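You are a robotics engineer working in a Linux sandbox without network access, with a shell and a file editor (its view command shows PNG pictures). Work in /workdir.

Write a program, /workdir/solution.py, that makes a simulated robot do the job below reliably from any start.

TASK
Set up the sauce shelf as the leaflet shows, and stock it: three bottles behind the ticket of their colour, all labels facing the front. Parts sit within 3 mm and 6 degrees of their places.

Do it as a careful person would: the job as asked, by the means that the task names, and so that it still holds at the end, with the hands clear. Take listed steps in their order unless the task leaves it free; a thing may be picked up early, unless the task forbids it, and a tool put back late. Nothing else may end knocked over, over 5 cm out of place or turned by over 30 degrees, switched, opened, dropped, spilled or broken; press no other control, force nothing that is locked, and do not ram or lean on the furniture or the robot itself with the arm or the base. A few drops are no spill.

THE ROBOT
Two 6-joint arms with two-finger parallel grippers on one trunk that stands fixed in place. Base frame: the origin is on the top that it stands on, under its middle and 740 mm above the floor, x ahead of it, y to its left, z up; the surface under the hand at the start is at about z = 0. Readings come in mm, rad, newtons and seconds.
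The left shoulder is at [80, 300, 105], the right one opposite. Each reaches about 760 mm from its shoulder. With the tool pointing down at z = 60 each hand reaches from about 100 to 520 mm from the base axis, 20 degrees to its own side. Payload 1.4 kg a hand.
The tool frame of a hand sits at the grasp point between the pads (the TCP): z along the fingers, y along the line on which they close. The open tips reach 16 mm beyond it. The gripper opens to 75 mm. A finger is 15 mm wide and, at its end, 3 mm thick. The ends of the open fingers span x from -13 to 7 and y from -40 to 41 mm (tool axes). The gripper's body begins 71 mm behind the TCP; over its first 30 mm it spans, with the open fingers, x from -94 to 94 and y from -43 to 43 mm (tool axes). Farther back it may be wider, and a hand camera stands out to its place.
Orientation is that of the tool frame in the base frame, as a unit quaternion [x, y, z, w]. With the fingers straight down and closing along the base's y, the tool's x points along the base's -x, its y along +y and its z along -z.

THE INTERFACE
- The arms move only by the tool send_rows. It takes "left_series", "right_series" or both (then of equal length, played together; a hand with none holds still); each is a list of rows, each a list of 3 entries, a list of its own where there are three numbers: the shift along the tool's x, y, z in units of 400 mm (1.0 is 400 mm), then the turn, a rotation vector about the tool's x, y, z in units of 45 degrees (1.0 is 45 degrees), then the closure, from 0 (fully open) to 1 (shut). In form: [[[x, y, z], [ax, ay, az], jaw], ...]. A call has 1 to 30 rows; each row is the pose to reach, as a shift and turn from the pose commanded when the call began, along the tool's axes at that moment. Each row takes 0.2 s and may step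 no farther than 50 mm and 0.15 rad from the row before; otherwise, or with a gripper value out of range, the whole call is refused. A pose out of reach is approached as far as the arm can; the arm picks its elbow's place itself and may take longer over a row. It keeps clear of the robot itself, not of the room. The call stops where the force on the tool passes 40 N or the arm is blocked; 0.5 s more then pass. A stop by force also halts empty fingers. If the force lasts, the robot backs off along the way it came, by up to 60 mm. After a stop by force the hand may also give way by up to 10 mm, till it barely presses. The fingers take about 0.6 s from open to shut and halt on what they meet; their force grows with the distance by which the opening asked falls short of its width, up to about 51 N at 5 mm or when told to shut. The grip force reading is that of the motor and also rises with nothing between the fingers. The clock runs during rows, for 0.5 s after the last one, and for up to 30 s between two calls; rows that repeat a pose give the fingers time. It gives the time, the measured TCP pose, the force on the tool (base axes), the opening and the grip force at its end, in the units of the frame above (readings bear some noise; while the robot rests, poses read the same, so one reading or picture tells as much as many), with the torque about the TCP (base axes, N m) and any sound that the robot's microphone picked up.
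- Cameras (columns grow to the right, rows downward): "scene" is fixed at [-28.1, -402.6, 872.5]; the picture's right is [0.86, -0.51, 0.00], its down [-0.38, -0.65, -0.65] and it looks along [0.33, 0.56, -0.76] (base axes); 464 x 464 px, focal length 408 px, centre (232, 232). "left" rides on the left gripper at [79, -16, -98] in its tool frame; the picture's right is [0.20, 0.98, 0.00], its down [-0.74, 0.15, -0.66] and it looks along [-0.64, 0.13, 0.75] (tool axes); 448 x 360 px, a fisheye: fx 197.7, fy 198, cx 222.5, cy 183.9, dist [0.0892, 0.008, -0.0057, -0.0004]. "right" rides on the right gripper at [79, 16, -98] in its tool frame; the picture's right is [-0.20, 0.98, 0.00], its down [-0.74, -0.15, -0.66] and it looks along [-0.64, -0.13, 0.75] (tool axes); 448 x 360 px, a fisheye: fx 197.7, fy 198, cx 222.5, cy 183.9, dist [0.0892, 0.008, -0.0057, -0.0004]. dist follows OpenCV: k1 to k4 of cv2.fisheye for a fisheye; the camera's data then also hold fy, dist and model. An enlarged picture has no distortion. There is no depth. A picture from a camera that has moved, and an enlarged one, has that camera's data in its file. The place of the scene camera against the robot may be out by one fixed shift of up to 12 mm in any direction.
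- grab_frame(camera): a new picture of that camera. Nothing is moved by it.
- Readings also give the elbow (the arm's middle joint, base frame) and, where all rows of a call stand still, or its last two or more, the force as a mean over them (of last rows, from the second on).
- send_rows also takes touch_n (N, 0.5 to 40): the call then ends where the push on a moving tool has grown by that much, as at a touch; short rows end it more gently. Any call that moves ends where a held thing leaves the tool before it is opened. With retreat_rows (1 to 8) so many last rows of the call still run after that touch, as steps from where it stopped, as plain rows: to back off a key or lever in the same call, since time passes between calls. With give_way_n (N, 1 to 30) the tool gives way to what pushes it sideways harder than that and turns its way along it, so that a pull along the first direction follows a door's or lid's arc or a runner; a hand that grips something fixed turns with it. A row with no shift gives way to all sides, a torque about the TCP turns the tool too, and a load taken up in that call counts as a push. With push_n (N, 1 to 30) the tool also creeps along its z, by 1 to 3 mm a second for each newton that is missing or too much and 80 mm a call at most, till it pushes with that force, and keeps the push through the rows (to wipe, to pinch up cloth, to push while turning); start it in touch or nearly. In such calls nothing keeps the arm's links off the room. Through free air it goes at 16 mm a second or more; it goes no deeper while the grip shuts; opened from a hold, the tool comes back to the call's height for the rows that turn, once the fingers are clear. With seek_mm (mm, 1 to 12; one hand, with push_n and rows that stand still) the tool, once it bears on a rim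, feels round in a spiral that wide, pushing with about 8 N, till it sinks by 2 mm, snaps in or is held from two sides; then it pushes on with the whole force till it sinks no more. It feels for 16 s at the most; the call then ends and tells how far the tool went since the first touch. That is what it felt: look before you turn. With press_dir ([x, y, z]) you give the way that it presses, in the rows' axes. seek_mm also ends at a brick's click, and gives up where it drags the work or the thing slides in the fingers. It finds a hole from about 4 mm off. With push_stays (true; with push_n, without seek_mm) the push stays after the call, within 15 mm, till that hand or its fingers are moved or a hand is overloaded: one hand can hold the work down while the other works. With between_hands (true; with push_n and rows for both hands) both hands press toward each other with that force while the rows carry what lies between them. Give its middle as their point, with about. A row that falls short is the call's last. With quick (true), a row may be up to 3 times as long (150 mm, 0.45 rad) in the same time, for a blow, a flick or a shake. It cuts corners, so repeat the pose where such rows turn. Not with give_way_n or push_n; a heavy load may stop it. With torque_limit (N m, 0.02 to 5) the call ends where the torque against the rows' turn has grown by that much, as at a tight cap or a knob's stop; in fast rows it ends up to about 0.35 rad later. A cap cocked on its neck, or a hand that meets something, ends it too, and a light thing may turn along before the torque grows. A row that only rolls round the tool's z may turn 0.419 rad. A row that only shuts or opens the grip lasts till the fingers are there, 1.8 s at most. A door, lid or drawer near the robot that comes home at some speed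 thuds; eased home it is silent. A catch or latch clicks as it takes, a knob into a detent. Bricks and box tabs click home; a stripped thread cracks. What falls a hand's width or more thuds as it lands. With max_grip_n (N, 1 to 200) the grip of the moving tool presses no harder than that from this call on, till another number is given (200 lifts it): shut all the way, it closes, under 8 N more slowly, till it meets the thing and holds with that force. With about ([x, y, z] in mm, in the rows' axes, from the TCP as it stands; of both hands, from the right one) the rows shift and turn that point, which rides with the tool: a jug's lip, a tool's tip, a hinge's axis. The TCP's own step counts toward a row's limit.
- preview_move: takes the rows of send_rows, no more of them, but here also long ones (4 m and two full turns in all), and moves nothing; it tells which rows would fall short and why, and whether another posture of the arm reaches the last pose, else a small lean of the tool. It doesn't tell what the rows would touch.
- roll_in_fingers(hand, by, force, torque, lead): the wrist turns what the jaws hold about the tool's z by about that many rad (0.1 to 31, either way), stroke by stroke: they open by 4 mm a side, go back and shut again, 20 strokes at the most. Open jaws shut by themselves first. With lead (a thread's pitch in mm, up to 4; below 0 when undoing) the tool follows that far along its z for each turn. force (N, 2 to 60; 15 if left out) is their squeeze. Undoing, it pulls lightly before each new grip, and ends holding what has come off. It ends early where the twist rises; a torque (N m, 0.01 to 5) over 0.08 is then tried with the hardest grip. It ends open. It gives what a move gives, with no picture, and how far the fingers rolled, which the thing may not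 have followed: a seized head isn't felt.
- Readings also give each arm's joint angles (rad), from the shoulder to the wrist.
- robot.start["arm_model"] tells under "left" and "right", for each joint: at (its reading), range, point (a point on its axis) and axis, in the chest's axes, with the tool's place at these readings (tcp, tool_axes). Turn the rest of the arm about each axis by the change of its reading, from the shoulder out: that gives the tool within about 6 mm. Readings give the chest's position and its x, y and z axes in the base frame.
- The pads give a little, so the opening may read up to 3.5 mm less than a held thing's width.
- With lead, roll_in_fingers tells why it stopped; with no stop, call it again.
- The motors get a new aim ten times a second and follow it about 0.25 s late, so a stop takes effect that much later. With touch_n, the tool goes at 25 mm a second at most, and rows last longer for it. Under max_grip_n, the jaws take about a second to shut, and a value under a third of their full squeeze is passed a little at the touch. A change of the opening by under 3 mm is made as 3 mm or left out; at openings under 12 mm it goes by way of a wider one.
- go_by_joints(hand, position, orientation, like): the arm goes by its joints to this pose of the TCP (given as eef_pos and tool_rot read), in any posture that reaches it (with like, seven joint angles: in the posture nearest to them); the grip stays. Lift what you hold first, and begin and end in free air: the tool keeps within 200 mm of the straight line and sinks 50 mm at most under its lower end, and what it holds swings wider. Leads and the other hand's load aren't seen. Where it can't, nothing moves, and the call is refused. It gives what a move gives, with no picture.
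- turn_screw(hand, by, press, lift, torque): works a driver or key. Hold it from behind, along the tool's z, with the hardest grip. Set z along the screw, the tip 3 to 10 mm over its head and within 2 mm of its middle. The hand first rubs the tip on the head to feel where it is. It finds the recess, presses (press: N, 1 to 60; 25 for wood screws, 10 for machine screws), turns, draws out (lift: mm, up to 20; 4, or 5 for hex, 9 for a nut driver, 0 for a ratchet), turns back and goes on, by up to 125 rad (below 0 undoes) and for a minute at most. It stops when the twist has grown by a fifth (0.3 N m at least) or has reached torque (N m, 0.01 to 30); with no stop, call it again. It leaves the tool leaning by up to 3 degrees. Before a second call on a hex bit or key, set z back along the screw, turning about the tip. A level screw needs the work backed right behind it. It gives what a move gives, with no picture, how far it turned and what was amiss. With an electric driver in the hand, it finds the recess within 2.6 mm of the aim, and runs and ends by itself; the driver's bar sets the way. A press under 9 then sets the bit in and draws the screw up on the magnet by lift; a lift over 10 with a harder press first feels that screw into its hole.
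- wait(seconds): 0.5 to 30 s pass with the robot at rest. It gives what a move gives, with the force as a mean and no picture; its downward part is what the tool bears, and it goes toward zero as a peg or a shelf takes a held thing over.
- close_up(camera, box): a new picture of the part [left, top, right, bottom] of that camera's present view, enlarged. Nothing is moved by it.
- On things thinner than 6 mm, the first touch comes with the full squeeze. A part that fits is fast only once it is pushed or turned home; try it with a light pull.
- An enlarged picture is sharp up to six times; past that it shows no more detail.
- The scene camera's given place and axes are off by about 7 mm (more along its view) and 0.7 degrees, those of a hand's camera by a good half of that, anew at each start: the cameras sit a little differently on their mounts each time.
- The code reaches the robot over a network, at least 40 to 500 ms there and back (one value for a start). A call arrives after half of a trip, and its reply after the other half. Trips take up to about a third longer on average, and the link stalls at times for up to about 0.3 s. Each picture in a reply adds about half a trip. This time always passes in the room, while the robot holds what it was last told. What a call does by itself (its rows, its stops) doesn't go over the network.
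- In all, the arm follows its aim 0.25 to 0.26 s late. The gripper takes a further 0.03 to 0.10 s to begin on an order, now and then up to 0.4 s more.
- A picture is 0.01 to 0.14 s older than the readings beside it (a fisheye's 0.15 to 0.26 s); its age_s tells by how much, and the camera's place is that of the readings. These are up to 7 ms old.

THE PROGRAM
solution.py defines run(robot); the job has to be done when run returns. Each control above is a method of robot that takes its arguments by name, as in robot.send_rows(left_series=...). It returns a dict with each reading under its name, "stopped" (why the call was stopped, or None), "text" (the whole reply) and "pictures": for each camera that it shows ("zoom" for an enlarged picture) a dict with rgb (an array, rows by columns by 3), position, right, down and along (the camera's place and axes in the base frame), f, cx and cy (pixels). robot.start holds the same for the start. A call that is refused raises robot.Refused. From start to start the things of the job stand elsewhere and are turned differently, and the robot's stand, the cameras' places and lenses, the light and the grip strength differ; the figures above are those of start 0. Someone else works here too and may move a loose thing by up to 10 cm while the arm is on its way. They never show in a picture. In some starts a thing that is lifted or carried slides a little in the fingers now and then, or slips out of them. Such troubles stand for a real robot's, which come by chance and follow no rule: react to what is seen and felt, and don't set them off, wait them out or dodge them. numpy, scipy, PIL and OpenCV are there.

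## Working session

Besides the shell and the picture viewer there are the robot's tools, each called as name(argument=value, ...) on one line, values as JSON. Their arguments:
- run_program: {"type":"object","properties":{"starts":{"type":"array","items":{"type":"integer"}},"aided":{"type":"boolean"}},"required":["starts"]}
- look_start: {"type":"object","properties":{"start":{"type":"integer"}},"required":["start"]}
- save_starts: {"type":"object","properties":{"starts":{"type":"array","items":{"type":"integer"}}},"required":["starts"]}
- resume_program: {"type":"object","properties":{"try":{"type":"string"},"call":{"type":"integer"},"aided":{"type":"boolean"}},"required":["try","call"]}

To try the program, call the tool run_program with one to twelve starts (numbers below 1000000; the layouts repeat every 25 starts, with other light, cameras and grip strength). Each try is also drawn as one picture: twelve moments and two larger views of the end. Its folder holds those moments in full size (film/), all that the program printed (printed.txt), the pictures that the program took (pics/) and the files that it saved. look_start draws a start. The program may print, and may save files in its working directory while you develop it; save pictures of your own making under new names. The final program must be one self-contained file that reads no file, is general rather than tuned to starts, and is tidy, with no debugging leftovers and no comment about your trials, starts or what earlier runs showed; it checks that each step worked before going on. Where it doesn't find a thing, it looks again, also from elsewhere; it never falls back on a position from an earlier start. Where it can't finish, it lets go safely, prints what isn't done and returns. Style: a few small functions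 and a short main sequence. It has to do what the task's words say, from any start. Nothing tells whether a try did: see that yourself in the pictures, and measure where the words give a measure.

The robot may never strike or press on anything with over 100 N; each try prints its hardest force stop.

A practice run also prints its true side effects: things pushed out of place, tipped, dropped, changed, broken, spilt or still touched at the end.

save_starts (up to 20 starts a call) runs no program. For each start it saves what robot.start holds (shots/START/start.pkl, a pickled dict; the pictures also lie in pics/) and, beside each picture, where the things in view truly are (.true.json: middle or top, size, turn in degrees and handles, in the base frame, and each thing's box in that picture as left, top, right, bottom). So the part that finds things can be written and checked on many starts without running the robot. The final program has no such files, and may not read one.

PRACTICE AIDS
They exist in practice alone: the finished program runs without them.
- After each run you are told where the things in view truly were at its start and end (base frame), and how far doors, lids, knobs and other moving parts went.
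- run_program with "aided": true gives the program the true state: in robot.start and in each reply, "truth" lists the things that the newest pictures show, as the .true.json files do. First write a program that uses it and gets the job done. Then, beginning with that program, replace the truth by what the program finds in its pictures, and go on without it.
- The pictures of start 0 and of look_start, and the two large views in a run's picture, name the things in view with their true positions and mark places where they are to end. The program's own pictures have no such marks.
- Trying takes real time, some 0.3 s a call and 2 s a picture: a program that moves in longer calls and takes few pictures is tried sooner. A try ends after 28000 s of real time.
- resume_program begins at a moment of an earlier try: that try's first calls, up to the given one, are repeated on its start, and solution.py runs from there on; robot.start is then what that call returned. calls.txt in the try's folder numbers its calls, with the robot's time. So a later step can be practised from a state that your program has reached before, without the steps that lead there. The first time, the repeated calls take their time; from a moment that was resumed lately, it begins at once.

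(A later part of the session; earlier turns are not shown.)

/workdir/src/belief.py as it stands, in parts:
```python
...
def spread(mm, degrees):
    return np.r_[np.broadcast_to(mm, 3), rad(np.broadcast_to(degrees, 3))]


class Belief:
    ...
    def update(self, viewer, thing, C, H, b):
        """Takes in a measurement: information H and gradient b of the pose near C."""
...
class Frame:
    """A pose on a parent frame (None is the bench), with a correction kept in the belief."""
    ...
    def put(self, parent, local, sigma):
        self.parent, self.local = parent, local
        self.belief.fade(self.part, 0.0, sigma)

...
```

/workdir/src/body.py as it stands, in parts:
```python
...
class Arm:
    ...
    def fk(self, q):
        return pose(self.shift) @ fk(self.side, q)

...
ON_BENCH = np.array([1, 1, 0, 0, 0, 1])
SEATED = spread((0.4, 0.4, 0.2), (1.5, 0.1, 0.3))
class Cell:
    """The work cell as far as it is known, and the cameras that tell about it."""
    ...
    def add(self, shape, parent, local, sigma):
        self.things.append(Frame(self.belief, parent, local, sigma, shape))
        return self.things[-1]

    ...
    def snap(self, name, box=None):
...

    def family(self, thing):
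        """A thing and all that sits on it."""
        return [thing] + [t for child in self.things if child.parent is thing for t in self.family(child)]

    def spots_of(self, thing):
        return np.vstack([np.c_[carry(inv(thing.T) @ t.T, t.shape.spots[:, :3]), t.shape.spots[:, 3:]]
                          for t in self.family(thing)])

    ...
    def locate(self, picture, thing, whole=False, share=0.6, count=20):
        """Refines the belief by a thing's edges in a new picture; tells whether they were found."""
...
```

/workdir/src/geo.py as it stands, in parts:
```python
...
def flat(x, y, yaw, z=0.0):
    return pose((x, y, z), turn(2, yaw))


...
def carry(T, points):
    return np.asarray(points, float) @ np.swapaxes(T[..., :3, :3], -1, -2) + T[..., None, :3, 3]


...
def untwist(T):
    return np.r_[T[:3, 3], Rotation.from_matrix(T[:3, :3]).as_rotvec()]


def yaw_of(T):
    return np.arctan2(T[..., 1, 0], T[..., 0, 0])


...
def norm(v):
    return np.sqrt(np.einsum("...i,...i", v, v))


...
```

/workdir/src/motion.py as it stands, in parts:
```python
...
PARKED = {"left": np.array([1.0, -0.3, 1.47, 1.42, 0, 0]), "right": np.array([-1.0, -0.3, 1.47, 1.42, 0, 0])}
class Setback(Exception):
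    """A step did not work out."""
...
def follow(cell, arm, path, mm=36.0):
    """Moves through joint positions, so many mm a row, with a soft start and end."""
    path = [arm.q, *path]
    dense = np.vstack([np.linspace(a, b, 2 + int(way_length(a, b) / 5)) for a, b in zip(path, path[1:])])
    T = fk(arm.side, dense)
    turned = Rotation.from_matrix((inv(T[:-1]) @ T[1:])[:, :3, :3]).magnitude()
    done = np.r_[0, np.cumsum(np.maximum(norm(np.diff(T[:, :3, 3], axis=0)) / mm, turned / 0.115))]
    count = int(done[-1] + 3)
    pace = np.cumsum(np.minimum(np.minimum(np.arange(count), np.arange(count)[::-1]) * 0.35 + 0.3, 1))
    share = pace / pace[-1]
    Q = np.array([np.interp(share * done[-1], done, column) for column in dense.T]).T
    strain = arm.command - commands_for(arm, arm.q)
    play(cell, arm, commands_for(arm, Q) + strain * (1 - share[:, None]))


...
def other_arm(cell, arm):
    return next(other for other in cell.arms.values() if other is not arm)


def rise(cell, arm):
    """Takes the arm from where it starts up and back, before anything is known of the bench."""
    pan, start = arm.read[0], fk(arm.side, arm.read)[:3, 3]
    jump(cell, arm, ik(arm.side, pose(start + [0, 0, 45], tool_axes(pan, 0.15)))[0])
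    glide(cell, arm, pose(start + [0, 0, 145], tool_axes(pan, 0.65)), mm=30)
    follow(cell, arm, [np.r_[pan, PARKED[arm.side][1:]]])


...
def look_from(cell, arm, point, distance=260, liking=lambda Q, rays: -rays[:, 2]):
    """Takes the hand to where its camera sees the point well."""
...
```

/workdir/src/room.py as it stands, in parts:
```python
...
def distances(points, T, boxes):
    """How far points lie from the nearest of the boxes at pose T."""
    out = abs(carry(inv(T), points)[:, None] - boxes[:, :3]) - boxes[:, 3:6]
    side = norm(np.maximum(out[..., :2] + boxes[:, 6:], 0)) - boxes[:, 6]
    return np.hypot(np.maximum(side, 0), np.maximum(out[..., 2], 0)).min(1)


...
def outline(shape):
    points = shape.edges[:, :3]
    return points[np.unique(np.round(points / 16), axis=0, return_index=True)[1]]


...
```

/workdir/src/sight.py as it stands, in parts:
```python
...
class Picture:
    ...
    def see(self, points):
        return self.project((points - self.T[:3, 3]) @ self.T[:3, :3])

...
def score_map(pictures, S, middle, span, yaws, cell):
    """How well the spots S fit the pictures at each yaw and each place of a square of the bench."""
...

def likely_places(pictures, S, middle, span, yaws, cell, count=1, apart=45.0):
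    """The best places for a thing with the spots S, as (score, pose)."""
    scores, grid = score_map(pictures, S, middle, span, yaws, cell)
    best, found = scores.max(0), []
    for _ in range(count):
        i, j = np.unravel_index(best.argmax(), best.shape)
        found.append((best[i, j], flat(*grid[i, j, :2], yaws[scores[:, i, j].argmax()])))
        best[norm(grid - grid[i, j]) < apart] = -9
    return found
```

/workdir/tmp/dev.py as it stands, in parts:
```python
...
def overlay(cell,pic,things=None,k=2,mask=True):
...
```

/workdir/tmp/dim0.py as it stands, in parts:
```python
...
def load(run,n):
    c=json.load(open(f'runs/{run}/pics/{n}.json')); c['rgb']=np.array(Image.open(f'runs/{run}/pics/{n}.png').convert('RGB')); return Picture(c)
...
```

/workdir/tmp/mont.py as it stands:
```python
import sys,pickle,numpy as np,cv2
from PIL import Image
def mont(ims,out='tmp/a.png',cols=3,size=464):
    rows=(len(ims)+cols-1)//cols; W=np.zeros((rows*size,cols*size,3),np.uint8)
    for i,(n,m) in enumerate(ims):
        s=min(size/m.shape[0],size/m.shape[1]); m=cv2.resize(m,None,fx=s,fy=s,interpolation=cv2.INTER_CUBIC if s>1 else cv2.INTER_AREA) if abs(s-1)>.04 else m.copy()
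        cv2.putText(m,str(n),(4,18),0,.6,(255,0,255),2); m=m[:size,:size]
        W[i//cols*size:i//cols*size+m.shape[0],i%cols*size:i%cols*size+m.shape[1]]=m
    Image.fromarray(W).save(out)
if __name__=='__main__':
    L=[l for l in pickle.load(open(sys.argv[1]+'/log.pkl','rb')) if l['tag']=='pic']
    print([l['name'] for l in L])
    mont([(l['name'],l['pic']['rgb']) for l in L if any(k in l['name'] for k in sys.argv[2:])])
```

View /workdir/tmp/a.png

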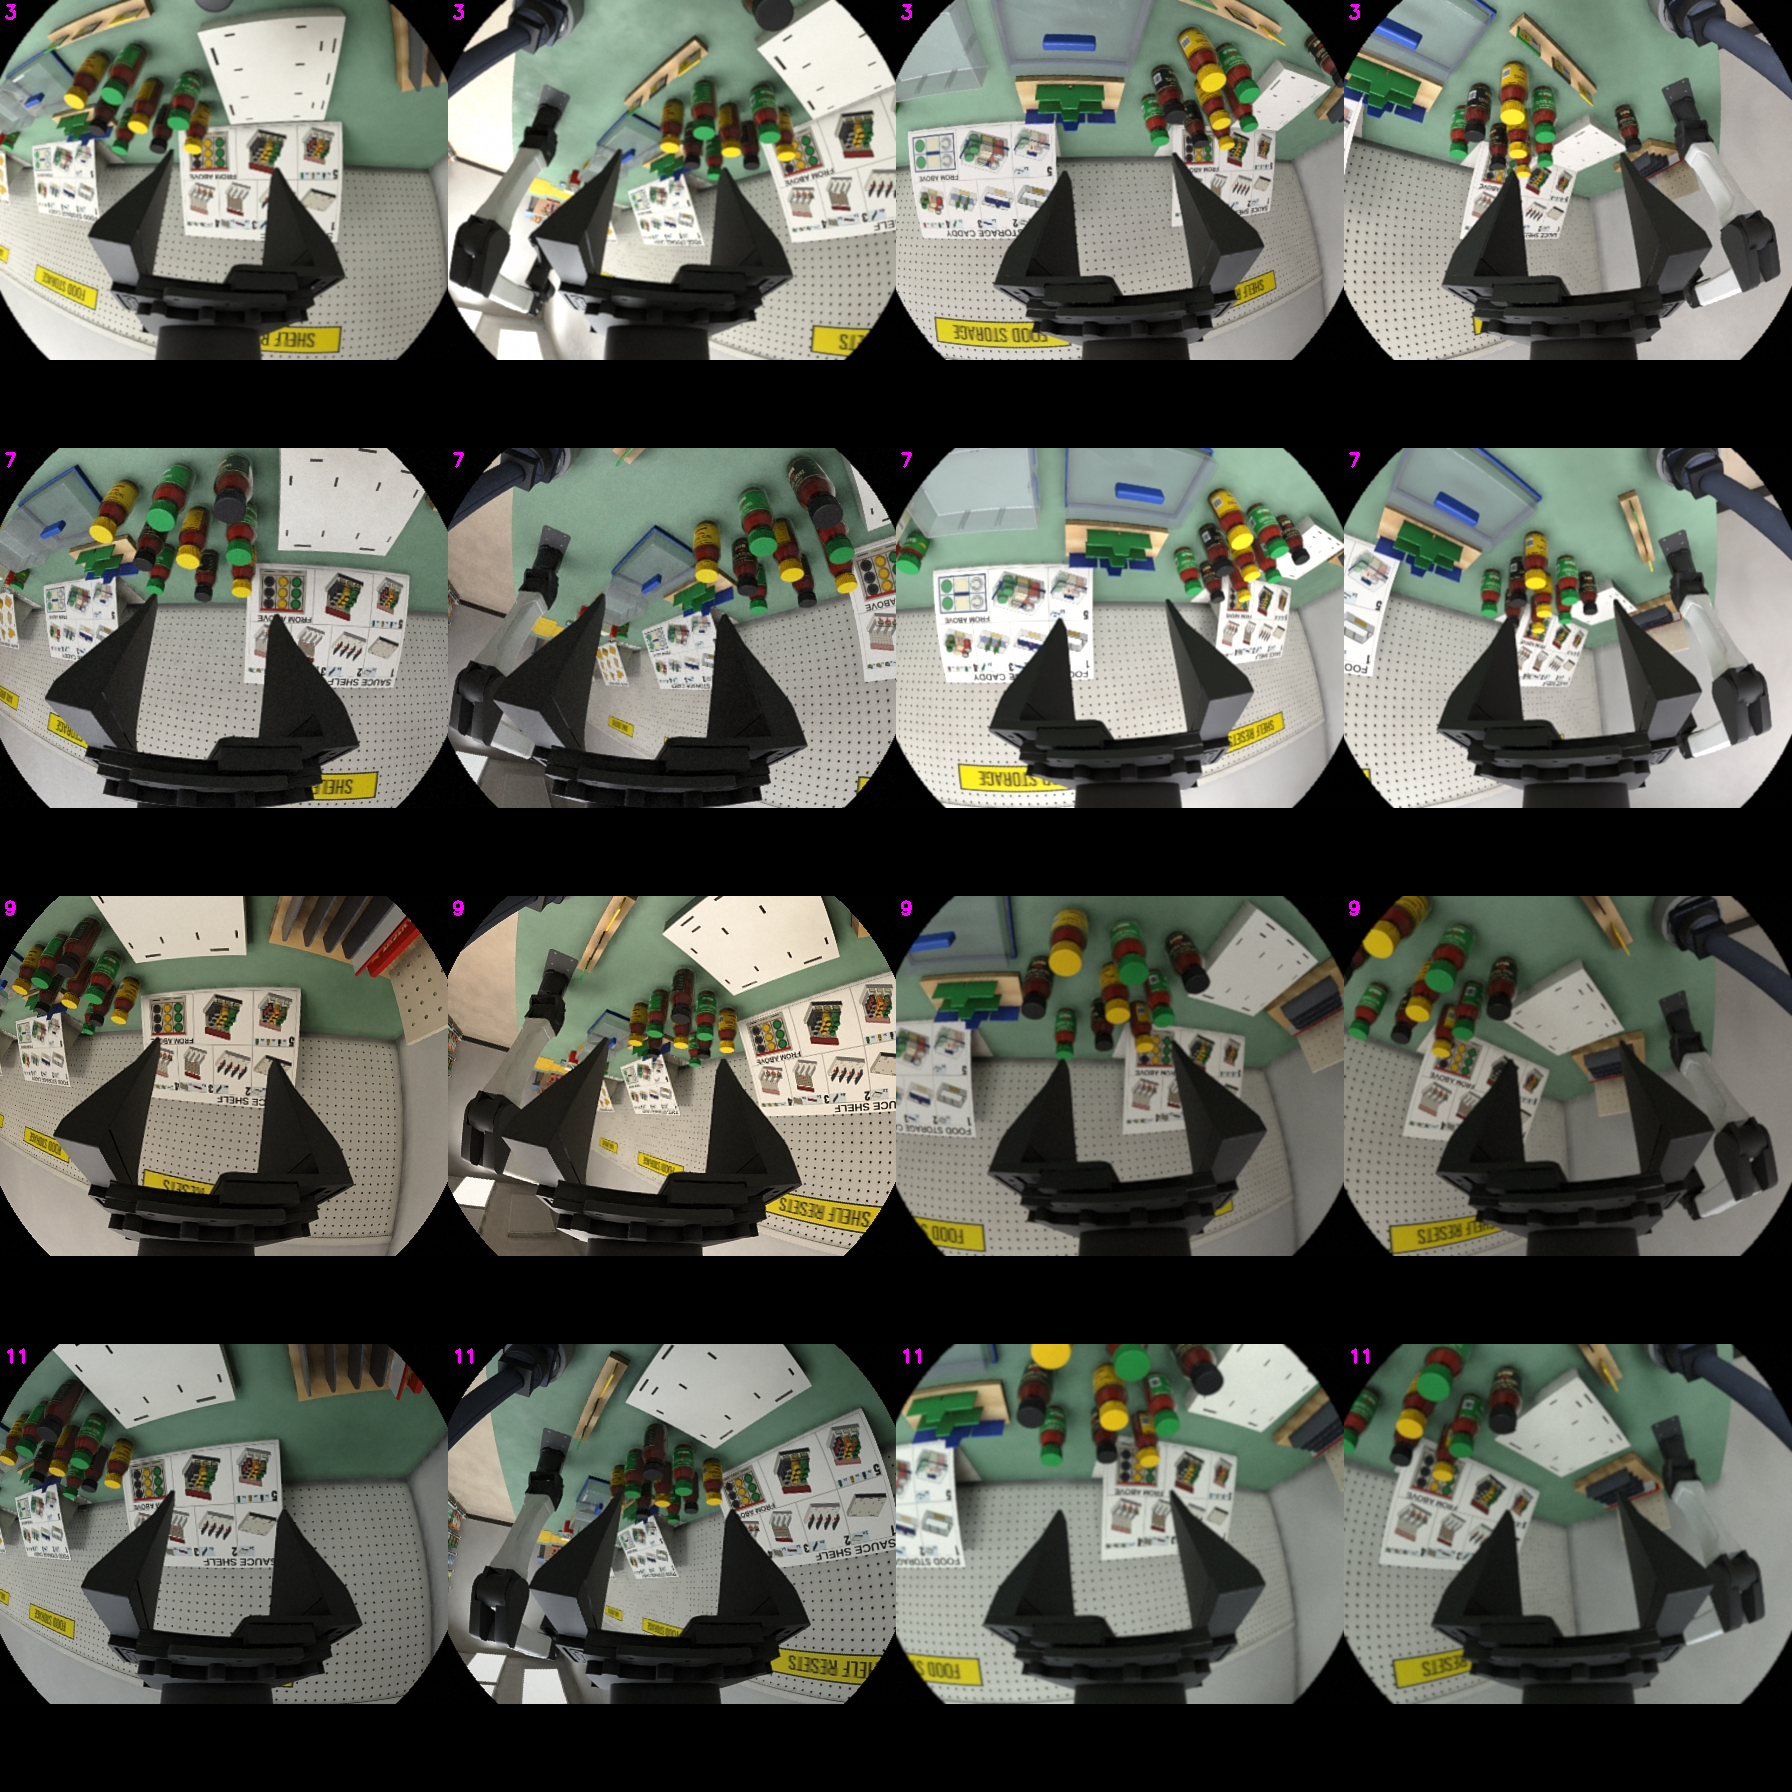

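```bash
cd /workdir && python - <<'E'
s=open('/workdir/src/motion.py').read()
s=s.replace("""    share = pace / pace[-1]
""","""    share = np.r_[pace / pace[-1], 1]
""")
open('/workdir/src/motion.py','w').write(s)
s=open('/workdir/src/body.py').read()
s=s.replace("""    def family(self, thing):""","""    def zoom(self, picture, points):
        \"\"\"An enlarged picture of these points, by the camera that has just taken the other.\"\"\"
        uv, size = picture.see(points), np.array(picture.rgb.shape[1::-1])
        low, high = np.clip(uv.min(0) - 12, 0, size - 60), np.clip(uv.max(0) + 12, 60, size)
        side = min(max(*(high - low), 76), size.min())
        corner = np.clip((low + high - side) / 2, 0, size - side).astype(int)
        name = next(name for name, camera in self.cameras.items() if camera is picture.camera)
        return self.snap(name, [*corner.tolist(), *(corner + int(side)).tolist()])

    def remove(self, thing):
        self.things = [t for t in self.things if t not in self.family(thing)]

    def named(self, *words):
        return [t for t in self.things if any(word in t.shape.name for word in words)]

    def family(self, thing):""")
open('/workdir/src/body.py','w').write(s)
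s=open('/workdir/src/sight.py').read()
s=s.replace('''def likely_places(pictures, S, middle, span, yaws, cell, count=1, apart=45.0):
    """The best places for a thing with the spots S, as (score, pose)."""
    scores, grid = score_map(pictures, S, middle, span, yaws, cell)
    best, found = scores.max(0), []
''','''def likely_places(pictures, S, middle, span, yaws, cell, count=1, apart=45.0, taken=None):
    """The best places for a thing with the spots S, as (score, pose); taken rules points out."""
    scores, grid = score_map(pictures, S, middle, span, yaws, cell)
    best, found = scores.max(0), []
    if taken:
        best[taken(grid.reshape(-1, 3)).reshape(best.shape)] = -9
''')
open('/workdir/src/sight.py','w').write(s)
E
cat > src/survey.py <<'E'
from motion import *

ALL_YAWS = rad(np.arange(0, 360, 5))


def fixed(*boxes):
    return np.eye(4), np.array(boxes)


def corners_of(thing):
    return carry(thing.T, outline(thing.shape))


def middle_of(thing):
    return at(thing.T, thing.shape.boxes[0, :3])


def nearest_arm(cell, point):
    return min(cell.arms.values(), key=lambda arm: norm(point - BASE[arm.side]))


def taken_by(things, margin):
    """A test of which points of the bench lie on or near these things."""
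    def taken(points):
        near = [distances(points + [0, 0, 10], t.T, t.shape.boxes) < margin for t in things]
        return np.any(near + [norm(points - base) < 80 for base in (*BASE.values(), 0)], 0)
    return taken


def sweep(cell):
    """Raises both arms and pans them over the bench; returns the pictures."""
    for arm in cell.arms.values():
        rise(cell, arm)
    pictures = []
    for arm in (cell.arms["right"], cell.arms["left"]):
        follow(cell, other_arm(cell, arm), [PARKED[other_arm(cell, arm).side]])
        for share in (-0.9, -0.2, 0.4, 1.0):
            follow(cell, arm, [PARKED[arm.side] * [share, 1, 1, 1, 1, 1]])
            pictures.append(cell.snap(arm.side))
            if arm.side == "left" and share in (-0.9, 1.0):
                pictures.append(cell.snap("scene"))
    return pictures


def redraw(cell, pictures):
    """Brings the places that pictures were taken from up to date with the belief."""
    for picture in pictures:
        arm = picture.camera.parent
        hand = arm.fk(picture.read + cell.belief.x[arm.offset]) if arm else np.eye(4)
        picture.T = hand @ picture.camera.on_parent


def best_turn(cell, picture, thing, T, turns, sigma):
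    """Tries the thing at T in several turns, and takes the one whose edges fit the picture."""
    shares = []
    for yaw in turns:
        thing.put(None, T @ flat(0, 0, yaw), ON_BENCH * sigma)
        match = cell.match(picture, thing, whole=True)
        shares.append(match.share * (match.count > 40))
    thing.put(None, T @ flat(0, 0, turns[np.argmax(shares)]), ON_BENCH * sigma)
    return cell.locate(picture, thing, whole=True)


def find_block(cell, pictures, thing, turns, middle=(300, 150), span=560):
    """Finds the deck, the rack or the ticket holder by its colours, and makes sure by a close look."""
    others = [t for t in cell.things if t not in cell.family(thing) and t.parent is None and t.T[2, 3] > -1]
    for _, T in likely_places(pictures, cell.spots_of(thing), middle, span, ALL_YAWS, 6, 3, 90, taken_by(others, 12)):
        thing.put(None, T, ON_BENCH * spread(15, 4))
        arm = nearest_arm(cell, T[:3, 3])
        for distance in (260, 320):
            if look_from(cell, arm, middle_of(thing), distance):
                pictures.append(cell.snap(arm.side))
                if best_turn(cell, pictures[-1], thing, T, turns, spread(15, 4)):
                    return
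    raise Setback(f"the {thing.shape.name} was not found")


def calibrate(cell, arm, pictures):
    """Learns the arm's joint errors and camera mount from views of the deck with the wrist bent each way."""
    for wrist in ((0.0, 0.0), (0.5, 1.2), (-0.5, 1.2), (-0.5, -1.2), (0.5, -1.2), (0.0, 0.0)):
        if look_from(cell, arm, middle_of(cell.deck), 280, lambda Q, rays: -rays[:, 2] - abs(Q[:, 4:] - wrist).sum(1)):
            pictures.append(cell.snap(arm.side))
            if cell.locate(pictures[-1], cell.deck):
                cell.locate(pictures[-1], cell.rack, whole=True, count=150)


def find_leaflet(cell, pictures):
    """Finds the leaflet, which tells where the room ends."""
    middle = cell.deck.T[:2, 3] + [200, 0]
    (_, T), = likely_places(pictures, LEAFLET.spots, middle, 200, rad(np.arange(-120, -59, 3)), 6)
    stand = LEAFLET.boxes + [0, -8, 0, 5, 0, 0, 0]
    beside = LEAFLET.boxes + [850, 0, 0, 280, 0, 0, 0]
    cell.bounds["leaflet"] = T, stand
    cell.bounds["next leaflet"] = flat(max(T[0, 3], 530), T[1, 3], -np.pi / 2), beside
    cell.bounds["back wall"] = fixed(box((T[0, 3] + 160, -900, 0), (1400, 1400, 900)))


def away(cell, shape):
    """A thing that is yet to be found."""
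    return cell.add(shape, None, flat(0, 0, 0, -900), np.zeros(6))


def find_fixtures(cell, pictures):
    cell.bounds["mast"] = fixed(box((-65, -50, 0), (50, 50, 700), 50))
    cell.bounds["unseen"] = fixed(box((140, -900, 0), (900, 900, 130)))
    cell.bounds["leaflet"] = fixed(box((500, -900, 0), (900, 900, 260)))
    cell.deck, cell.rack, cell.holder = (away(cell, shape) for shape in (DECK, RACK, HOLDER))
    for y in IN_RACK["divider"]:
        cell.add(DIVIDER, cell.rack, flat(0, y, 0, RACK_TOP), SEATED)
    for shape, z in ((FENCE, RACK_TOP), (HEADER, 5.0), (BOARD, RACK_TOP)):
        cell.add(shape, cell.rack, flat(0, IN_RACK[shape.name], 0, z), SEATED)
    (_, T), = likely_places(pictures, cell.spots_of(cell.rack), (300, 200), 560, ALL_YAWS, 8)
    cell.rack.put(None, T, ON_BENCH * spread(15, 4))
    cell.bounds["side wall"] = fixed(box((-600, at(T, (0, IN_RACK["board"], 0))[1] + 165, 0), (1400, 1400, 900)))
    find_block(cell, pictures, cell.deck, rad([0, 90, 180, 270]))
    find_leaflet(cell, pictures)
    find_block(cell, pictures, cell.rack, [0.0, np.pi])
    for arm in cell.arms.values():
        calibrate(cell, arm, pictures)
    cell.locate(cell.snap("scene"), cell.deck)
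    redraw(cell, pictures)
    find_leaflet(cell, pictures)
    find_block(cell, pictures, cell.holder, [0.0])
E
cat > build.py <<'E'
"""Concatenates src/*.py into solution.py.  python build.py [dev main_module]"""
import re, sys
ORDER = "geo shapes belief sight body room motion survey bottles plan handle job".split()
import os
def text(name):
    s = open(f"/workdir/src/{name}.py").read()
    return re.sub(r"^from (%s) import \*\n+" % "|".join(ORDER), "", s, flags=re.M).rstrip() + "\n"
parts = [text(n) for n in ORDER if os.path.exists(f"/workdir/src/{n}.py")]
head = open("/workdir/src/head.txt").read() if os.path.exists("/workdir/src/head.txt") else ""
out = head + "\n\n".join(parts)
if len(sys.argv) > 1:
    out += "\n\n" + open("/workdir/tmp/recorder.py").read()
    for extra in sys.argv[2:]:
        out += "\n\n" + open(extra).read()
open("/workdir/solution.py", "w").write(out)
print(len(out.splitlines()), "lines")
E
cat > tmp/recorder.py <<'E'
# ---- development only
import pickle as _pk, time as _tm, sys as _sys, traceback as _tb
_LOG = open("log.pkl", "wb")
_N = [0, 0.0]
def _state(cell):
    ix = {id(t): i for i, t in enumerate(cell.things)}
    fr = lambda f: dict(part=f.part, local=f.local, name=f.shape.name if f.shape else None, white=getattr(f, "white", None),
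                        extra={k: v for k, v in vars(f).items() if k not in ("belief", "shape", "part", "parent", "local", "white")},
                        parent=None if f.parent is None else getattr(f.parent, "side", ix.get(id(f.parent))))
    return dict(x=cell.belief.x.copy(), P=cell.belief.P.copy(), things=[fr(t) for t in cell.things], cams={k: fr(c) for k, c in cell.cameras.items()},
                bounds=dict(cell.bounds), arms={s: dict(read=a.read, gap=a.gap, command=a.command, opening=a.opening, held=ix.get(id(a.held))) for s, a in cell.arms.items()})
def _dump(**k):
    _pk.dump(dict(k, call=_N[0], clock=_N[1]), _LOG); _LOG.flush()
def say(*a):
    print(f"[{_N[0]} {_N[1]:.0f}s c{_tm.process_time():.0f}]", *a, flush=True)
class _Rec:
    def __init__(s, robot):
        s.r, s.start, s.Refused, s.last = robot, robot.start, robot.Refused, None
        _dump(kind="start", reply=dict(robot.start))
    def __getattr__(s, name):
        def call(**k):
            _N[0] += 1
            r = getattr(s.r, name)(**k); _N[1] = r.get("clock", _N[1]); s.last = r
            _dump(kind="call", name=name, args=k, reply={a: b for a, b in r.items() if a != "pictures"})
            if r.get("stopped") or "out of reach" in r["text"]: say("STOP", r.get("stopped"), [l for l in r["text"].split("\n") if "reach" in l])
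            if "sound" in r["text"] or "heard" in r["text"]: say("SOUND", [l for l in r["text"].split("\n") if "sound" in l or "heard" in l])
            return r
        return call
_init, _snap, _locate, _match = Cell.__init__, Cell.snap, Cell.locate, Cell.match
def _i(s, robot): _init(s, _Rec(robot)); _CELL.append(s)
_CELL = []
def _s(s, name, box=None):
    p = _snap(s, name, box); r = s.robot.last
    _dump(kind="snap", cam=name, box=box, data=r["pictures"][name if box is None else "zoom"], truth=r.get("truth"), state=_state(s), by=[f.name for f in _tb.extract_stack()[-5:-1]])
    return p
def _m(s, *a, **k): s.last = _match(s, *a, **k); return s.last
def _l(s, picture, thing, *a, **k):
    before = inv(picture.camera.T) @ thing.T; ok = _locate(s, picture, thing, *a, **k); e = untwist(inv(before) @ inv(picture.camera.T) @ thing.T)
    say("   locate", thing.shape.name, "ok" if ok else "NO", s.last.count, round(s.last.share, 2), e[:3].round(1), np.degrees(e[3:]).round(1)); return ok
Cell.__init__, Cell.snap, Cell.locate, Cell.match = _i, _s, _l, _m
np.set_printoptions(precision=2, suppress=True, linewidth=200)
def _wrap(run):
    def go(robot):
        try: run(robot)
        finally:
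            if _CELL:
                _dump(kind="end", state=_state(_CELL[0]))
                for t in _CELL[0].things: say("END", t.shape.name, t.T[:3, 3].round(1), round(np.degrees(yaw_of(t.T)), 1))
    return go
if "run" in globals(): run = _wrap(run)
E
cat > tmp/m1.py <<'E'
def run(robot):
    cell = Cell(robot)
    pictures = sweep(cell)
    find_fixtures(cell, pictures)
    say("leaflet", cell.bounds["leaflet"][0][:2, 3], np.degrees(yaw_of(cell.bounds["leaflet"][0])))
    cell.zoom(pictures[-1], np.vstack([corners_of(cell.holder), corners_of(cell.holder) + [0, 0, 35]]))
    y = cell.deck.T[1, 3]
    for side, p in (("left", (300, y - 180, 100)), ("right", (330, y - 300, 100)), ("right", (480, y - 280, 100))):
        if look_from(cell, cell.arms[side], p, 230): pictures.append(cell.snap(side))
    redraw(cell, pictures)
    found = []
    for c in BOTTLES:
        f = likely_places(pictures, BOTTLES[c].spots, (400, y - 200), 380, [0.0], 3, 4, 45, taken_by([cell.deck, cell.rack, cell.holder], 20))
        say(c, [(round(float(s), 2), T[:2, 3].round()) for s, T in f]); found += [(c, T) for s, T in f[:3]]
    for c, T in found: cell.add(BOTTLES[c], None, T, spread((5, 5, 0), (0, 0, 0)))
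    for b in sorted(cell.named("bottle"), key=lambda b: -b.T[1, 3]):
        arm = nearest_arm(cell, b.T[:3, 3] - [0, 40, 0]); w = cell.rng.normal(0, 1, 2)
        if look_from(cell, arm, at(b.T, (0, 0, 90)), 200, lambda Q, rays: -rays[:, 2] * 0.5 + 0.4 * rays[:, :2] @ w):
            cell.zoom(cell.snap(arm.side), corners_of(b))
run = _wrap(run)
E
python build.py dev tmp/m1.py && python -c "import ast;ast.parse(open('solution.py').read())"
```

```text
1247 lines
```

run_program(starts=[2,18], aided=true)

```text
start 2: the program crashed; ended at 18 s after 9 calls; force stops 0; side effects: none; picture: runs/014_start2/film.png
truly, at the start (base frame, mm): shelf deck middle [375.0, 187.0, 18.0], turned -88.0 degrees; lane divider middle [307.0, 386.0, 48.0], turned 21.0 degrees; lane divider middle [294.0, 418.0, 48.0], turned 21.0 degrees; lane divider middle [282.0, 449.0, 48.0], turned 21.0 degrees; lane divider middle [269.0, 481.0, 48.0], turned 21.0 degrees; front fence middle [257.0, 513.0, 45.0], turned 21.0 degrees; back board middle [226.0, 593.0, 94.0], turned 21.0 degrees; header sign middle [242.0, 552.0, 30.0], turned 21.0 degrees; price ticket middle [232.0, -153.0, 30.0], turned -90.0 degrees; mild sauce bottle middle [305.0, -75.0, 59.0], turned -55.0 degrees; mild sauce bottle middle [387.0, 7.0, 59.0], turned -140.0 degrees; mild sauce bottle middle [590.0, -37.0, 59.0], turned -76.0 degrees; price ticket middle [232.0, 3.0, 30.0], turned -90.0 degrees; medium sauce bottle middle [172.0, -95.0, 59.0], turned -93.0 degrees; medium sauce bottle middle [387.0, -75.0, 59.0], turned -30.0 degrees; medium sauce bottle middle [473.0, 10.0, 59.0], turned -160.0 degrees
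truly, at the end (base frame, mm): shelf deck middle [375.0, 187.0, 18.0], turned -88.0 degrees; lane divider middle [307.0, 386.0, 48.0], turned 21.0 degrees; lane divider middle [294.0, 418.0, 48.0], turned 21.0 degrees; lane divider middle [282.0, 449.0, 48.0], turned 21.0 degrees; lane divider middle [269.0, 481.0, 48.0], turned 21.0 degrees; front fence middle [257.0, 513.0, 45.0], turned 21.0 degrees; back board middle [226.0, 593.0, 94.0], turned 21.0 degrees; header sign middle [242.0, 552.0, 30.0], turned 21.0 degrees; price ticket middle [232.0, -153.0, 30.0], turned -90.0 degrees; mild sauce bottle middle [305.0, -75.0, 59.0], turned -55.0 degrees; mild sauce bottle middle [387.0, 7.0, 59.0], turned -140.0 degrees; mild sauce bottle middle [590.0, -37.0, 59.0], turned -76.0 degrees; price ticket middle [232.0, 3.0, 30.0], turned -90.0 degrees; medium sauce bottle middle [172.0, -95.0, 59.0], turned -93.0 degrees; medium sauce bottle middle [387.0, -75.0, 59.0], turned -30.0 degrees; medium sauce bottle middle [473.0, 10.0, 59.0], turned -160.0 degrees
Traceback (most recent call last):
  File "solution.py", line 1219, in go
    try: run(robot)
         ~~~^^^^^^^
  File "solution.py", line 1230, in run
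    pictures = sweep(cell)
  File "solution.py", line 1089, in sweep
    pictures.append(cell.snap(arm.side))
                    ~~~~~~~~~^^^^^^^^^^
  File "solution.py", line 1208, in _s
    p = _snap(s, name, box); r = s.robot.last
  File "solution.py", line 750, in snap
    reply = self.take(self.robot.grab_frame(camera=name) if box is None else self.robot.close_up(camera=name, box=box))
  File "solution.py", line 746, in take
    arm.take(reply)
    ~~~~~~~~^^^^^^^
  File "solution.py", line 680, in take
    read = joints_of(self.side, reply[self.side + "_joint angles"])
                                ~~~~~^^^^^^^^^^^^^^^^^^^^^^^^^^^^^
KeyError: 'left_joint angles'

start 18: the program crashed; ended at 14 s after 9 calls; force stops 0; side effects: none; picture: runs/014_start18/film.png
truly, at the start (base frame, mm): shelf deck middle [377.0, 194.0, 18.0], turned -84.0 degrees; lane divider middle [261.0, 412.0, 48.0], turned -25.0 degrees; lane divider middle [276.0, 443.0, 48.0], turned -25.0 degrees; lane divider middle [290.0, 474.0, 48.0], turned -25.0 degrees; lane divider middle [304.0, 505.0, 48.0], turned -25.0 degrees; front fence middle [319.0, 537.0, 45.0], turned -25.0 degrees; back board middle [354.0, 614.0, 94.0], turned -25.0 degrees; header sign middle [336.0, 574.0, 30.0], turned -25.0 degrees; price ticket middle [150.0, -63.0, 30.0], turned -87.0 degrees; mild sauce bottle middle [305.0, -75.0, 59.0], turned -55.0 degrees; mild sauce bottle middle [387.0, 7.0, 59.0], turned -140.0 degrees; mild sauce bottle middle [532.0, -155.0, 59.0], turned -85.0 degrees; price ticket middle [143.0, 92.0, 30.0], turned -87.0 degrees; medium sauce bottle middle [304.0, -168.0, 59.0], turned -111.0 degrees; medium sauce bottle middle [387.0, -75.0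, 59.0], turned -30.0 degrees; medium sauce bottle middle [473.0, 8.0, 59.0], turned -176.0 degrees
truly, at the end (base frame, mm): shelf deck middle [377.0, 194.0, 18.0], turned -84.0 degrees; lane divider middle [261.0, 412.0, 48.0], turned -25.0 degrees; lane divider middle [276.0, 443.0, 48.0], turned -25.0 degrees; lane divider middle [290.0, 474.0, 48.0], turned -25.0 degrees; lane divider middle [304.0, 505.0, 48.0], turned -25.0 degrees; front fence middle [319.0, 537.0, 45.0], turned -25.0 degrees; back board middle [354.0, 614.0, 94.0], turned -25.0 degrees; header sign middle [336.0, 574.0, 30.0], turned -25.0 degrees; price ticket middle [150.0, -63.0, 30.0], turned -87.0 degrees; mild sauce bottle middle [305.0, -75.0, 59.0], turned -55.0 degrees; mild sauce bottle middle [387.0, 7.0, 59.0], turned -140.0 degrees; mild sauce bottle middle [532.0, -155.0, 59.0], turned -85.0 degrees; price ticket middle [143.0, 92.0, 30.0], turned -87.0 degrees; medium sauce bottle middle [304.0, -168.0, 59.0], turned -111.0 degrees; medium sauce bottle middle [387.0, -75.0, 59.0], turned -30.0 degrees; medium sauce bottle middle [473.0, 8.0, 59.0], turned -176.0 degrees
Traceback (most recent call last):
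  File "solution.py", line 1219, in go
    try: run(robot)
         ~~~^^^^^^^
  File "solution.py", line 1230, in run
    pictures = sweep(cell)
  File "solution.py", line 1089, in sweep
    pictures.append(cell.snap(arm.side))
                    ~~~~~~~~~^^^^^^^^^^
  File "solution.py", line 1208, in _s
    p = _snap(s, name, box); r = s.robot.last
  File "solution.py", line 750, in snap
    reply = self.take(self.robot.grab_frame(camera=name) if box is None else self.robot.close_up(camera=name, box=box))
  File "solution.py", line 746, in take
    arm.take(reply)
    ~~~~~~~~^^^^^^^
  File "solution.py", line 680, in take
    read = joints_of(self.side, reply[self.side + "_joint angles"])
                                ~~~~~^^^^^^^^^^^^^^^^^^^^^^^^^^^^^
KeyError: 'left_joint angles'
```

```bash
cd /workdir && sed -i 's/reply = self.take(self.robot.grab_frame(camera=name) if box is None else self.robot.close_up(camera=name, box=box))/reply = self.robot.grab_frame(camera=name) if box is None else self.robot.close_up(camera=name, box=box)/' src/body.py && python build.py dev tmp/m1.py
```

```text
1247 lines
```

run_program(starts=[2], aided=true)

```text
start 2: the program ran to its end; ended at 266 s after 102 calls; force stops 0; side effects: none; picture: runs/015_start2/film.png
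truly, at the start (base frame, mm): shelf deck middle [375.0, 187.0, 18.0], turned -88.0 degrees; lane divider middle [307.0, 386.0, 48.0], turned 21.0 degrees; lane divider middle [294.0, 418.0, 48.0], turned 21.0 degrees; lane divider middle [282.0, 449.0, 48.0], turned 21.0 degrees; lane divider middle [269.0, 481.0, 48.0], turned 21.0 degrees; front fence middle [257.0, 513.0, 45.0], turned 21.0 degrees; back board middle [226.0, 593.0, 94.0], turned 21.0 degrees; header sign middle [242.0, 552.0, 30.0], turned 21.0 degrees; price ticket middle [232.0, -153.0, 30.0], turned -90.0 degrees; mild sauce bottle middle [305.0, -75.0, 59.0], turned -55.0 degrees; mild sauce bottle middle [387.0, 7.0, 59.0], turned -140.0 degrees; mild sauce bottle middle [590.0, -37.0, 59.0], turned -76.0 degrees; price ticket middle [232.0, 3.0, 30.0], turned -90.0 degrees; medium sauce bottle middle [172.0, -95.0, 59.0], turned -93.0 degrees; medium sauce bottle middle [387.0, -75.0, 59.0], turned -30.0 degrees; medium sauce bottle middle [473.0, 10.0, 59.0], turned -160.0 degrees
truly, at the end (base frame, mm): shelf deck middle [375.0, 187.0, 18.0], turned -88.0 degrees; lane divider middle [307.0, 386.0, 48.0], turned 21.0 degrees; lane divider middle [294.0, 418.0, 48.0], turned 21.0 degrees; lane divider middle [282.0, 449.0, 48.0], turned 21.0 degrees; lane divider middle [269.0, 481.0, 48.0], turned 21.0 degrees; front fence middle [257.0, 513.0, 45.0], turned 21.0 degrees; back board middle [226.0, 593.0, 94.0], turned 21.0 degrees; header sign middle [242.0, 552.0, 30.0], turned 21.0 degrees; price ticket middle [232.0, -153.0, 30.0], turned -90.0 degrees; mild sauce bottle middle [305.0, -75.0, 59.0], turned -55.0 degrees; mild sauce bottle middle [387.0, 7.0, 59.0], turned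 -140.0 degrees; mild sauce bottle middle [590.0, -37.0, 59.0], turned -76.0 degrees; price ticket middle [232.0, 3.0, 30.0], turned -90.0 degrees; medium sauce bottle middle [172.0, -95.0, 59.0], turned -93.0 degrees; medium sauce bottle middle [387.0, -75.0, 59.0], turned -30.0 degrees; medium sauce bottle middle [473.0, 10.0, 59.0], turned -160.0 degrees
]    locate deck ok 233 0.98 [0.9 0.4 0.1] [-0.  -0.3  0.2]
[44 89s c8]    locate rack NO 0 0.0 [ 0. -0.  0.] [-0.  0. -0.]
[48 132s c46]    locate deck ok 299 0.91 [-1.8 -5.2 -1.5] [-2.8  0.4 -1. ]
[48 132s c46]    locate rack ok 624 0.83 [ 1.  -0.3 -0.9] [-0.2 -0.  -0.2]
[50 136s c46]    locate deck ok 305 0.89 [ 0.8 -0.6  5.7] [ 0.3  0.7 -0.2]
[50 136s c46]    locate rack ok 436 0.74 [ 0.1 -0.  -0.2] [-0.  0. -0.]
[53 143s c47]    locate deck ok 322 0.91 [ 7.5 11.2  3.4] [ 0.3 -0.2 -0.2]
[53 143s c47]    locate rack ok 198 0.98 [-0.8  0.1 -0.5] [-0.1  0.1  0.1]
[55 149s c47]    locate deck ok 205 0.97 [ 0.1  2.1 -2.5] [-0.  -0.1 -0.1]
[55 149s c47]    locate rack NO 0 0.0 [ 0.  0. -0.] [-0.  0.  0.]
[58 156s c48]    locate deck ok 332 0.92 [-1.2 -1.6 -0.2] [-0.2  0.3  0.2]
[58 156s c48]    locate rack ok 587 0.76 [-0. -0.  0.] [0. 0. 0.]
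[59 156s c49]    locate deck ok 81 0.61 [-1.5  8.4  3.4] [ 0.6 -0.   0. ]
[61 163s c51]    locate ticket holder ok 137 0.64 [-19.    4.7   1.1] [0.3 0.1 0.6]
[61 163s c51] leaflet [541.47 234.98] -90.0
[72 198s c57] green [(0.69, array([383.,   7.])), (0.66, array([302., -74.])), (0.65, array([584., -38.])), (0.25, array([ 359., -353.]))]
[72 198s c58] yellow [(0.68, array([467.,  10.])), (0.66, array([383., -74.])), (0.53, array([176., -98.])), (0.21, array([581., -38.]))]
[72 198s c59] black [(0.56, array([488., -98.])), (0.49, array([296.,  13.])), (0.45, array([ 326., -167.])), (0.23, array([ 197., -173.]))]
[102 265s c69] END deck [379.6 188.5   0. ] -88.3
[102 265s c69] END rack [268.3 491.4   0. ] 21.4
[102 265s c69] END ticket holder [235.3 -56.2   0. ] -89.4
[102 265s c69] END divider [309.2 387.1  33. ] 21.4
[102 265s c69] END divider [296.8 418.8  33. ] 21.4
[102 265s c69] END divider [284.4 450.4  33. ] 21.4
[102 265s c69] END divider [272.  482.1  33. ] 21.4
[102 265s c69] END fence [259.4 514.2  33. ] 21.4
[102 265s c69] END header [244.5 552.4   5. ] 21.4
[102 265s c69] END board [228.4 593.4  33. ] 21.4
[102 265s c69] END green bottle [383.    7.5   0. ] 0.0
[102 265s c69] END green bottle [302.  -73.5   0. ] 0.0
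[102 265s c69] END green bottle [584.  -37.5   0. ] 0.0
[102 265s c69] END yellow bottle [467.   10.5   0. ] 0.0
[102 265s c69] END yellow bottle [383.  -73.5   0. ] 0.0
[102 265s c69] END yellow bottle [176.  -97.5   0. ] 0.0
[102 265s c69] END black bottle [488.  -97.5   0. ] 0.0
[102 265s c69] END black bottle [296.   13.5   0. ] 0.0
[102 265s c69] END black bottle [ 326.  -166.5    0. ] 0.0
```

```bash
cd /workdir; head -30 runs/015_start2/printed.txt; cat > tmp/log.py <<'E'
import pickle,sys,json,time,glob,os
sys.path[:0]=['/workdir/tmp','/workdir/src']
from dev import overlay,truth,xyy,true_frames,Image,mont
import importlib
for _m in 'survey bottles plan handle job'.split():
    if os.path.exists(f'/workdir/src/{_m}.py'): globals().update({k:v for k,v in vars(importlib.import_module(_m)).items() if not k.startswith('__')})
SHAPES={s.name:s for s in [DECK,RACK,HOLDER,DIVIDER,FENCE,BOARD,HEADER,*TICKETS.values(),*BOTTLES.values()]}
class Log:
    def __init__(s,run):
        run=run if '/' in run else glob.glob(f'/workdir/runs/{run}')[0]; s.run=run; s.L=[]; s.number=int(run.split('start')[-1].split('_')[0])
        with open(run+'/log.pkl','rb') as f:
            try:
                while True: s.L.append(pickle.load(f))
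            except (EOFError,pickle.UnpicklingError): pass
        s.start=s.L[0]['reply']; s.snaps=[l for l in s.L if l['kind']=='snap']; s.calls={l['call']:l for l in s.L if l['kind']=='call'}
    def grab_frame(s,camera,**k): return {'pictures':{camera:s.now['data'],'zoom':s.now['data']}}
    close_up=grab_frame
    def cell(s,l):
        c=Cell(s); S=l['state']; c.belief.x,c.belief.P=S['x'].copy(),S['P'].copy(); c.bounds=dict(S['bounds'])
        for d in S['things']:
            f=Frame.__new__(Frame); f.belief,f.shape,f.part,f.local=c.belief,SHAPES[d['name']],d['part'],d['local']; vars(f).update(d['extra']); c.things.append(f)
        for f,d in zip(c.things,S['things']): f.parent=None if d['parent'] is None else c.arms[d['parent']] if isinstance(d['parent'],str) else c.things[d['parent']]
        for k,d in S['cams'].items(): c.cameras[k].white=d['white']; c.cameras[k].local=d['local']; vars(c.cameras[k]).update(d['extra'])
        for k,d in S['arms'].items(): a=c.arms[k]; vars(a).update(d); a.held=None if d['held'] is None else c.things[d['held']]
        for n,sh in(('deck',DECK),('rack',RACK),('holder',HOLDER)): setattr(c,n,next((t for t in c.things if t.shape is sh),None))
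        return c
    def at(s,l):
        if isinstance(l,int): l=min(s.snaps,key=lambda x:abs(x['call']-l))
        s.now=l; c=s.cell(l); return c,c.snap(l['cam'],l['box'])
    def end(s): return s.cell([l for l in s.L if 'state' in l][-1])
def show(run,calls,out='/workdir/tmp/a.png',cols=4,size=448,lines=True):
    G=Log(run); ims=[]
    for l in G.snaps:
        if calls[0]<=l['call']<=calls[1] if isinstance(calls,tuple) else l['call'] in calls:
            c,p=G.at(l); ims.append((l['call'],overlay(c,p,k=max(1,size//440),mask=False) if lines else p.rgb))
    mont(ims[:cols*4],out,cols=cols,size=size)
if __name__=='__main__':
    a=sys.argv[2]; calls=tuple(map(int,a.split('-'))) if '-' in a else list(map(int,a.split(',')))
    show(sys.argv[1],calls,cols=int(sys.argv[3]) if len(sys.argv)>3 else 4,size=int(sys.argv[4]) if len(sys.argv)>4 else 448,lines=len(sys.argv)<=5)
E
python tmp/log.py 015_start2 61-102 4 448 raw
```

```text
[28 49s c3]    locate deck ok 262 0.94 [ -9.4 -13.5  -6.1] [-0.4  3.1  0.1]
[31 59s c6]    locate rack ok 603 0.82 [-4.8 -2.   0.6] [ 0.7  0.2 -4.5]
[33 64s c6]    locate deck ok 265 0.98 [4.9 3.6 3.1] [ 0.1 -0.1  0.1]
[33 64s c6]    locate rack NO 62 0.86 [-0. -0. -0.] [ 0. -0.  0.]
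[35 69s c7]    locate deck ok 242 0.96 [-1.8 -1.1 -4.3] [-0.6  0.4  0.3]
[35 69s c7]    locate rack ok 582 0.77 [-2.7 -3.2  0.7] [ 0.1  0.1 -0.1]
[37 72s c7]    locate deck ok 268 0.98 [-1.2 -0.5 -0. ] [ 0.1  0.2 -0.1]
[37 72s c7]    locate rack ok 295 0.83 [ 0.1 -0.1  0.4] [ 0.1 -0.  -0.1]
[40 80s c7]    locate deck ok 255 0.99 [ 4.6 -0.7  1. ] [ 0.2 -0.5 -0.3]
[40 80s c7]    locate rack NO 0 0.0 [-0.  0. -0.] [-0.  0.  0.]
[42 84s c8]    locate deck ok 244 1.0 [1.9 0.6 0.4] [ 0.1 -0.2 -0.1]
[42 84s c8]    locate rack NO 0 0.0 [ 0.  0. -0.] [-0.  0.  0.]
[44 89s c8]    locate deck ok 233 0.98 [0.9 0.4 0.1] [-0.  -0.3  0.2]
[44 89s c8]    locate rack NO 0 0.0 [ 0. -0.  0.] [-0.  0. -0.]
[48 132s c46]    locate deck ok 299 0.91 [-1.8 -5.2 -1.5] [-2.8  0.4 -1. ]
[48 132s c46]    locate rack ok 624 0.83 [ 1.  -0.3 -0.9] [-0.2 -0.  -0.2]
[50 136s c46]    locate deck ok 305 0.89 [ 0.8 -0.6  5.7] [ 0.3  0.7 -0.2]
[50 136s c46]    locate rack ok 436 0.74 [ 0.1 -0.  -0.2] [-0.  0. -0.]
[53 143s c47]    locate deck ok 322 0.91 [ 7.5 11.2  3.4] [ 0.3 -0.2 -0.2]
[53 143s c47]    locate rack ok 198 0.98 [-0.8  0.1 -0.5] [-0.1  0.1  0.1]
[55 149s c47]    locate deck ok 205 0.97 [ 0.1  2.1 -2.5] [-0.  -0.1 -0.1]
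[55 149s c47]    locate rack NO 0 0.0 [ 0.  0. -0.] [-0.  0.  0.]
[58 156s c48]    locate deck ok 332 0.92 [-1.2 -1.6 -0.2] [-0.2  0.3  0.2]
[58 156s c48]    locate rack ok 587 0.76 [-0. -0.  0.] [0. 0. 0.]
[59 156s c49]    locate deck ok 81 0.61 [-1.5  8.4  3.4] [ 0.6 -0.   0. ]
[61 163s c51]    locate ticket holder ok 137 0.64 [-19.    4.7   1.1] [0.3 0.1 0.6]
[61 163s c51] leaflet [541.47 234.98] -90.0
[72 198s c57] green [(0.69, array([383.,   7.])), (0.66, array([302., -74.])), (0.65, array([584., -38.])), (0.25, array([ 359., -353.]))]
[72 198s c58] yellow [(0.68, array([467.,  10.])), (0.66, array([383., -74.])), (0.53, array([176., -98.])), (0.21, array([581., -38.]))]
[72 198s c59] black [(0.56, array([488., -98.])), (0.49, array([296.,  13.])), (0.45, array([ 326., -167.])), (0.23, array([ 197., -173.]))]
```

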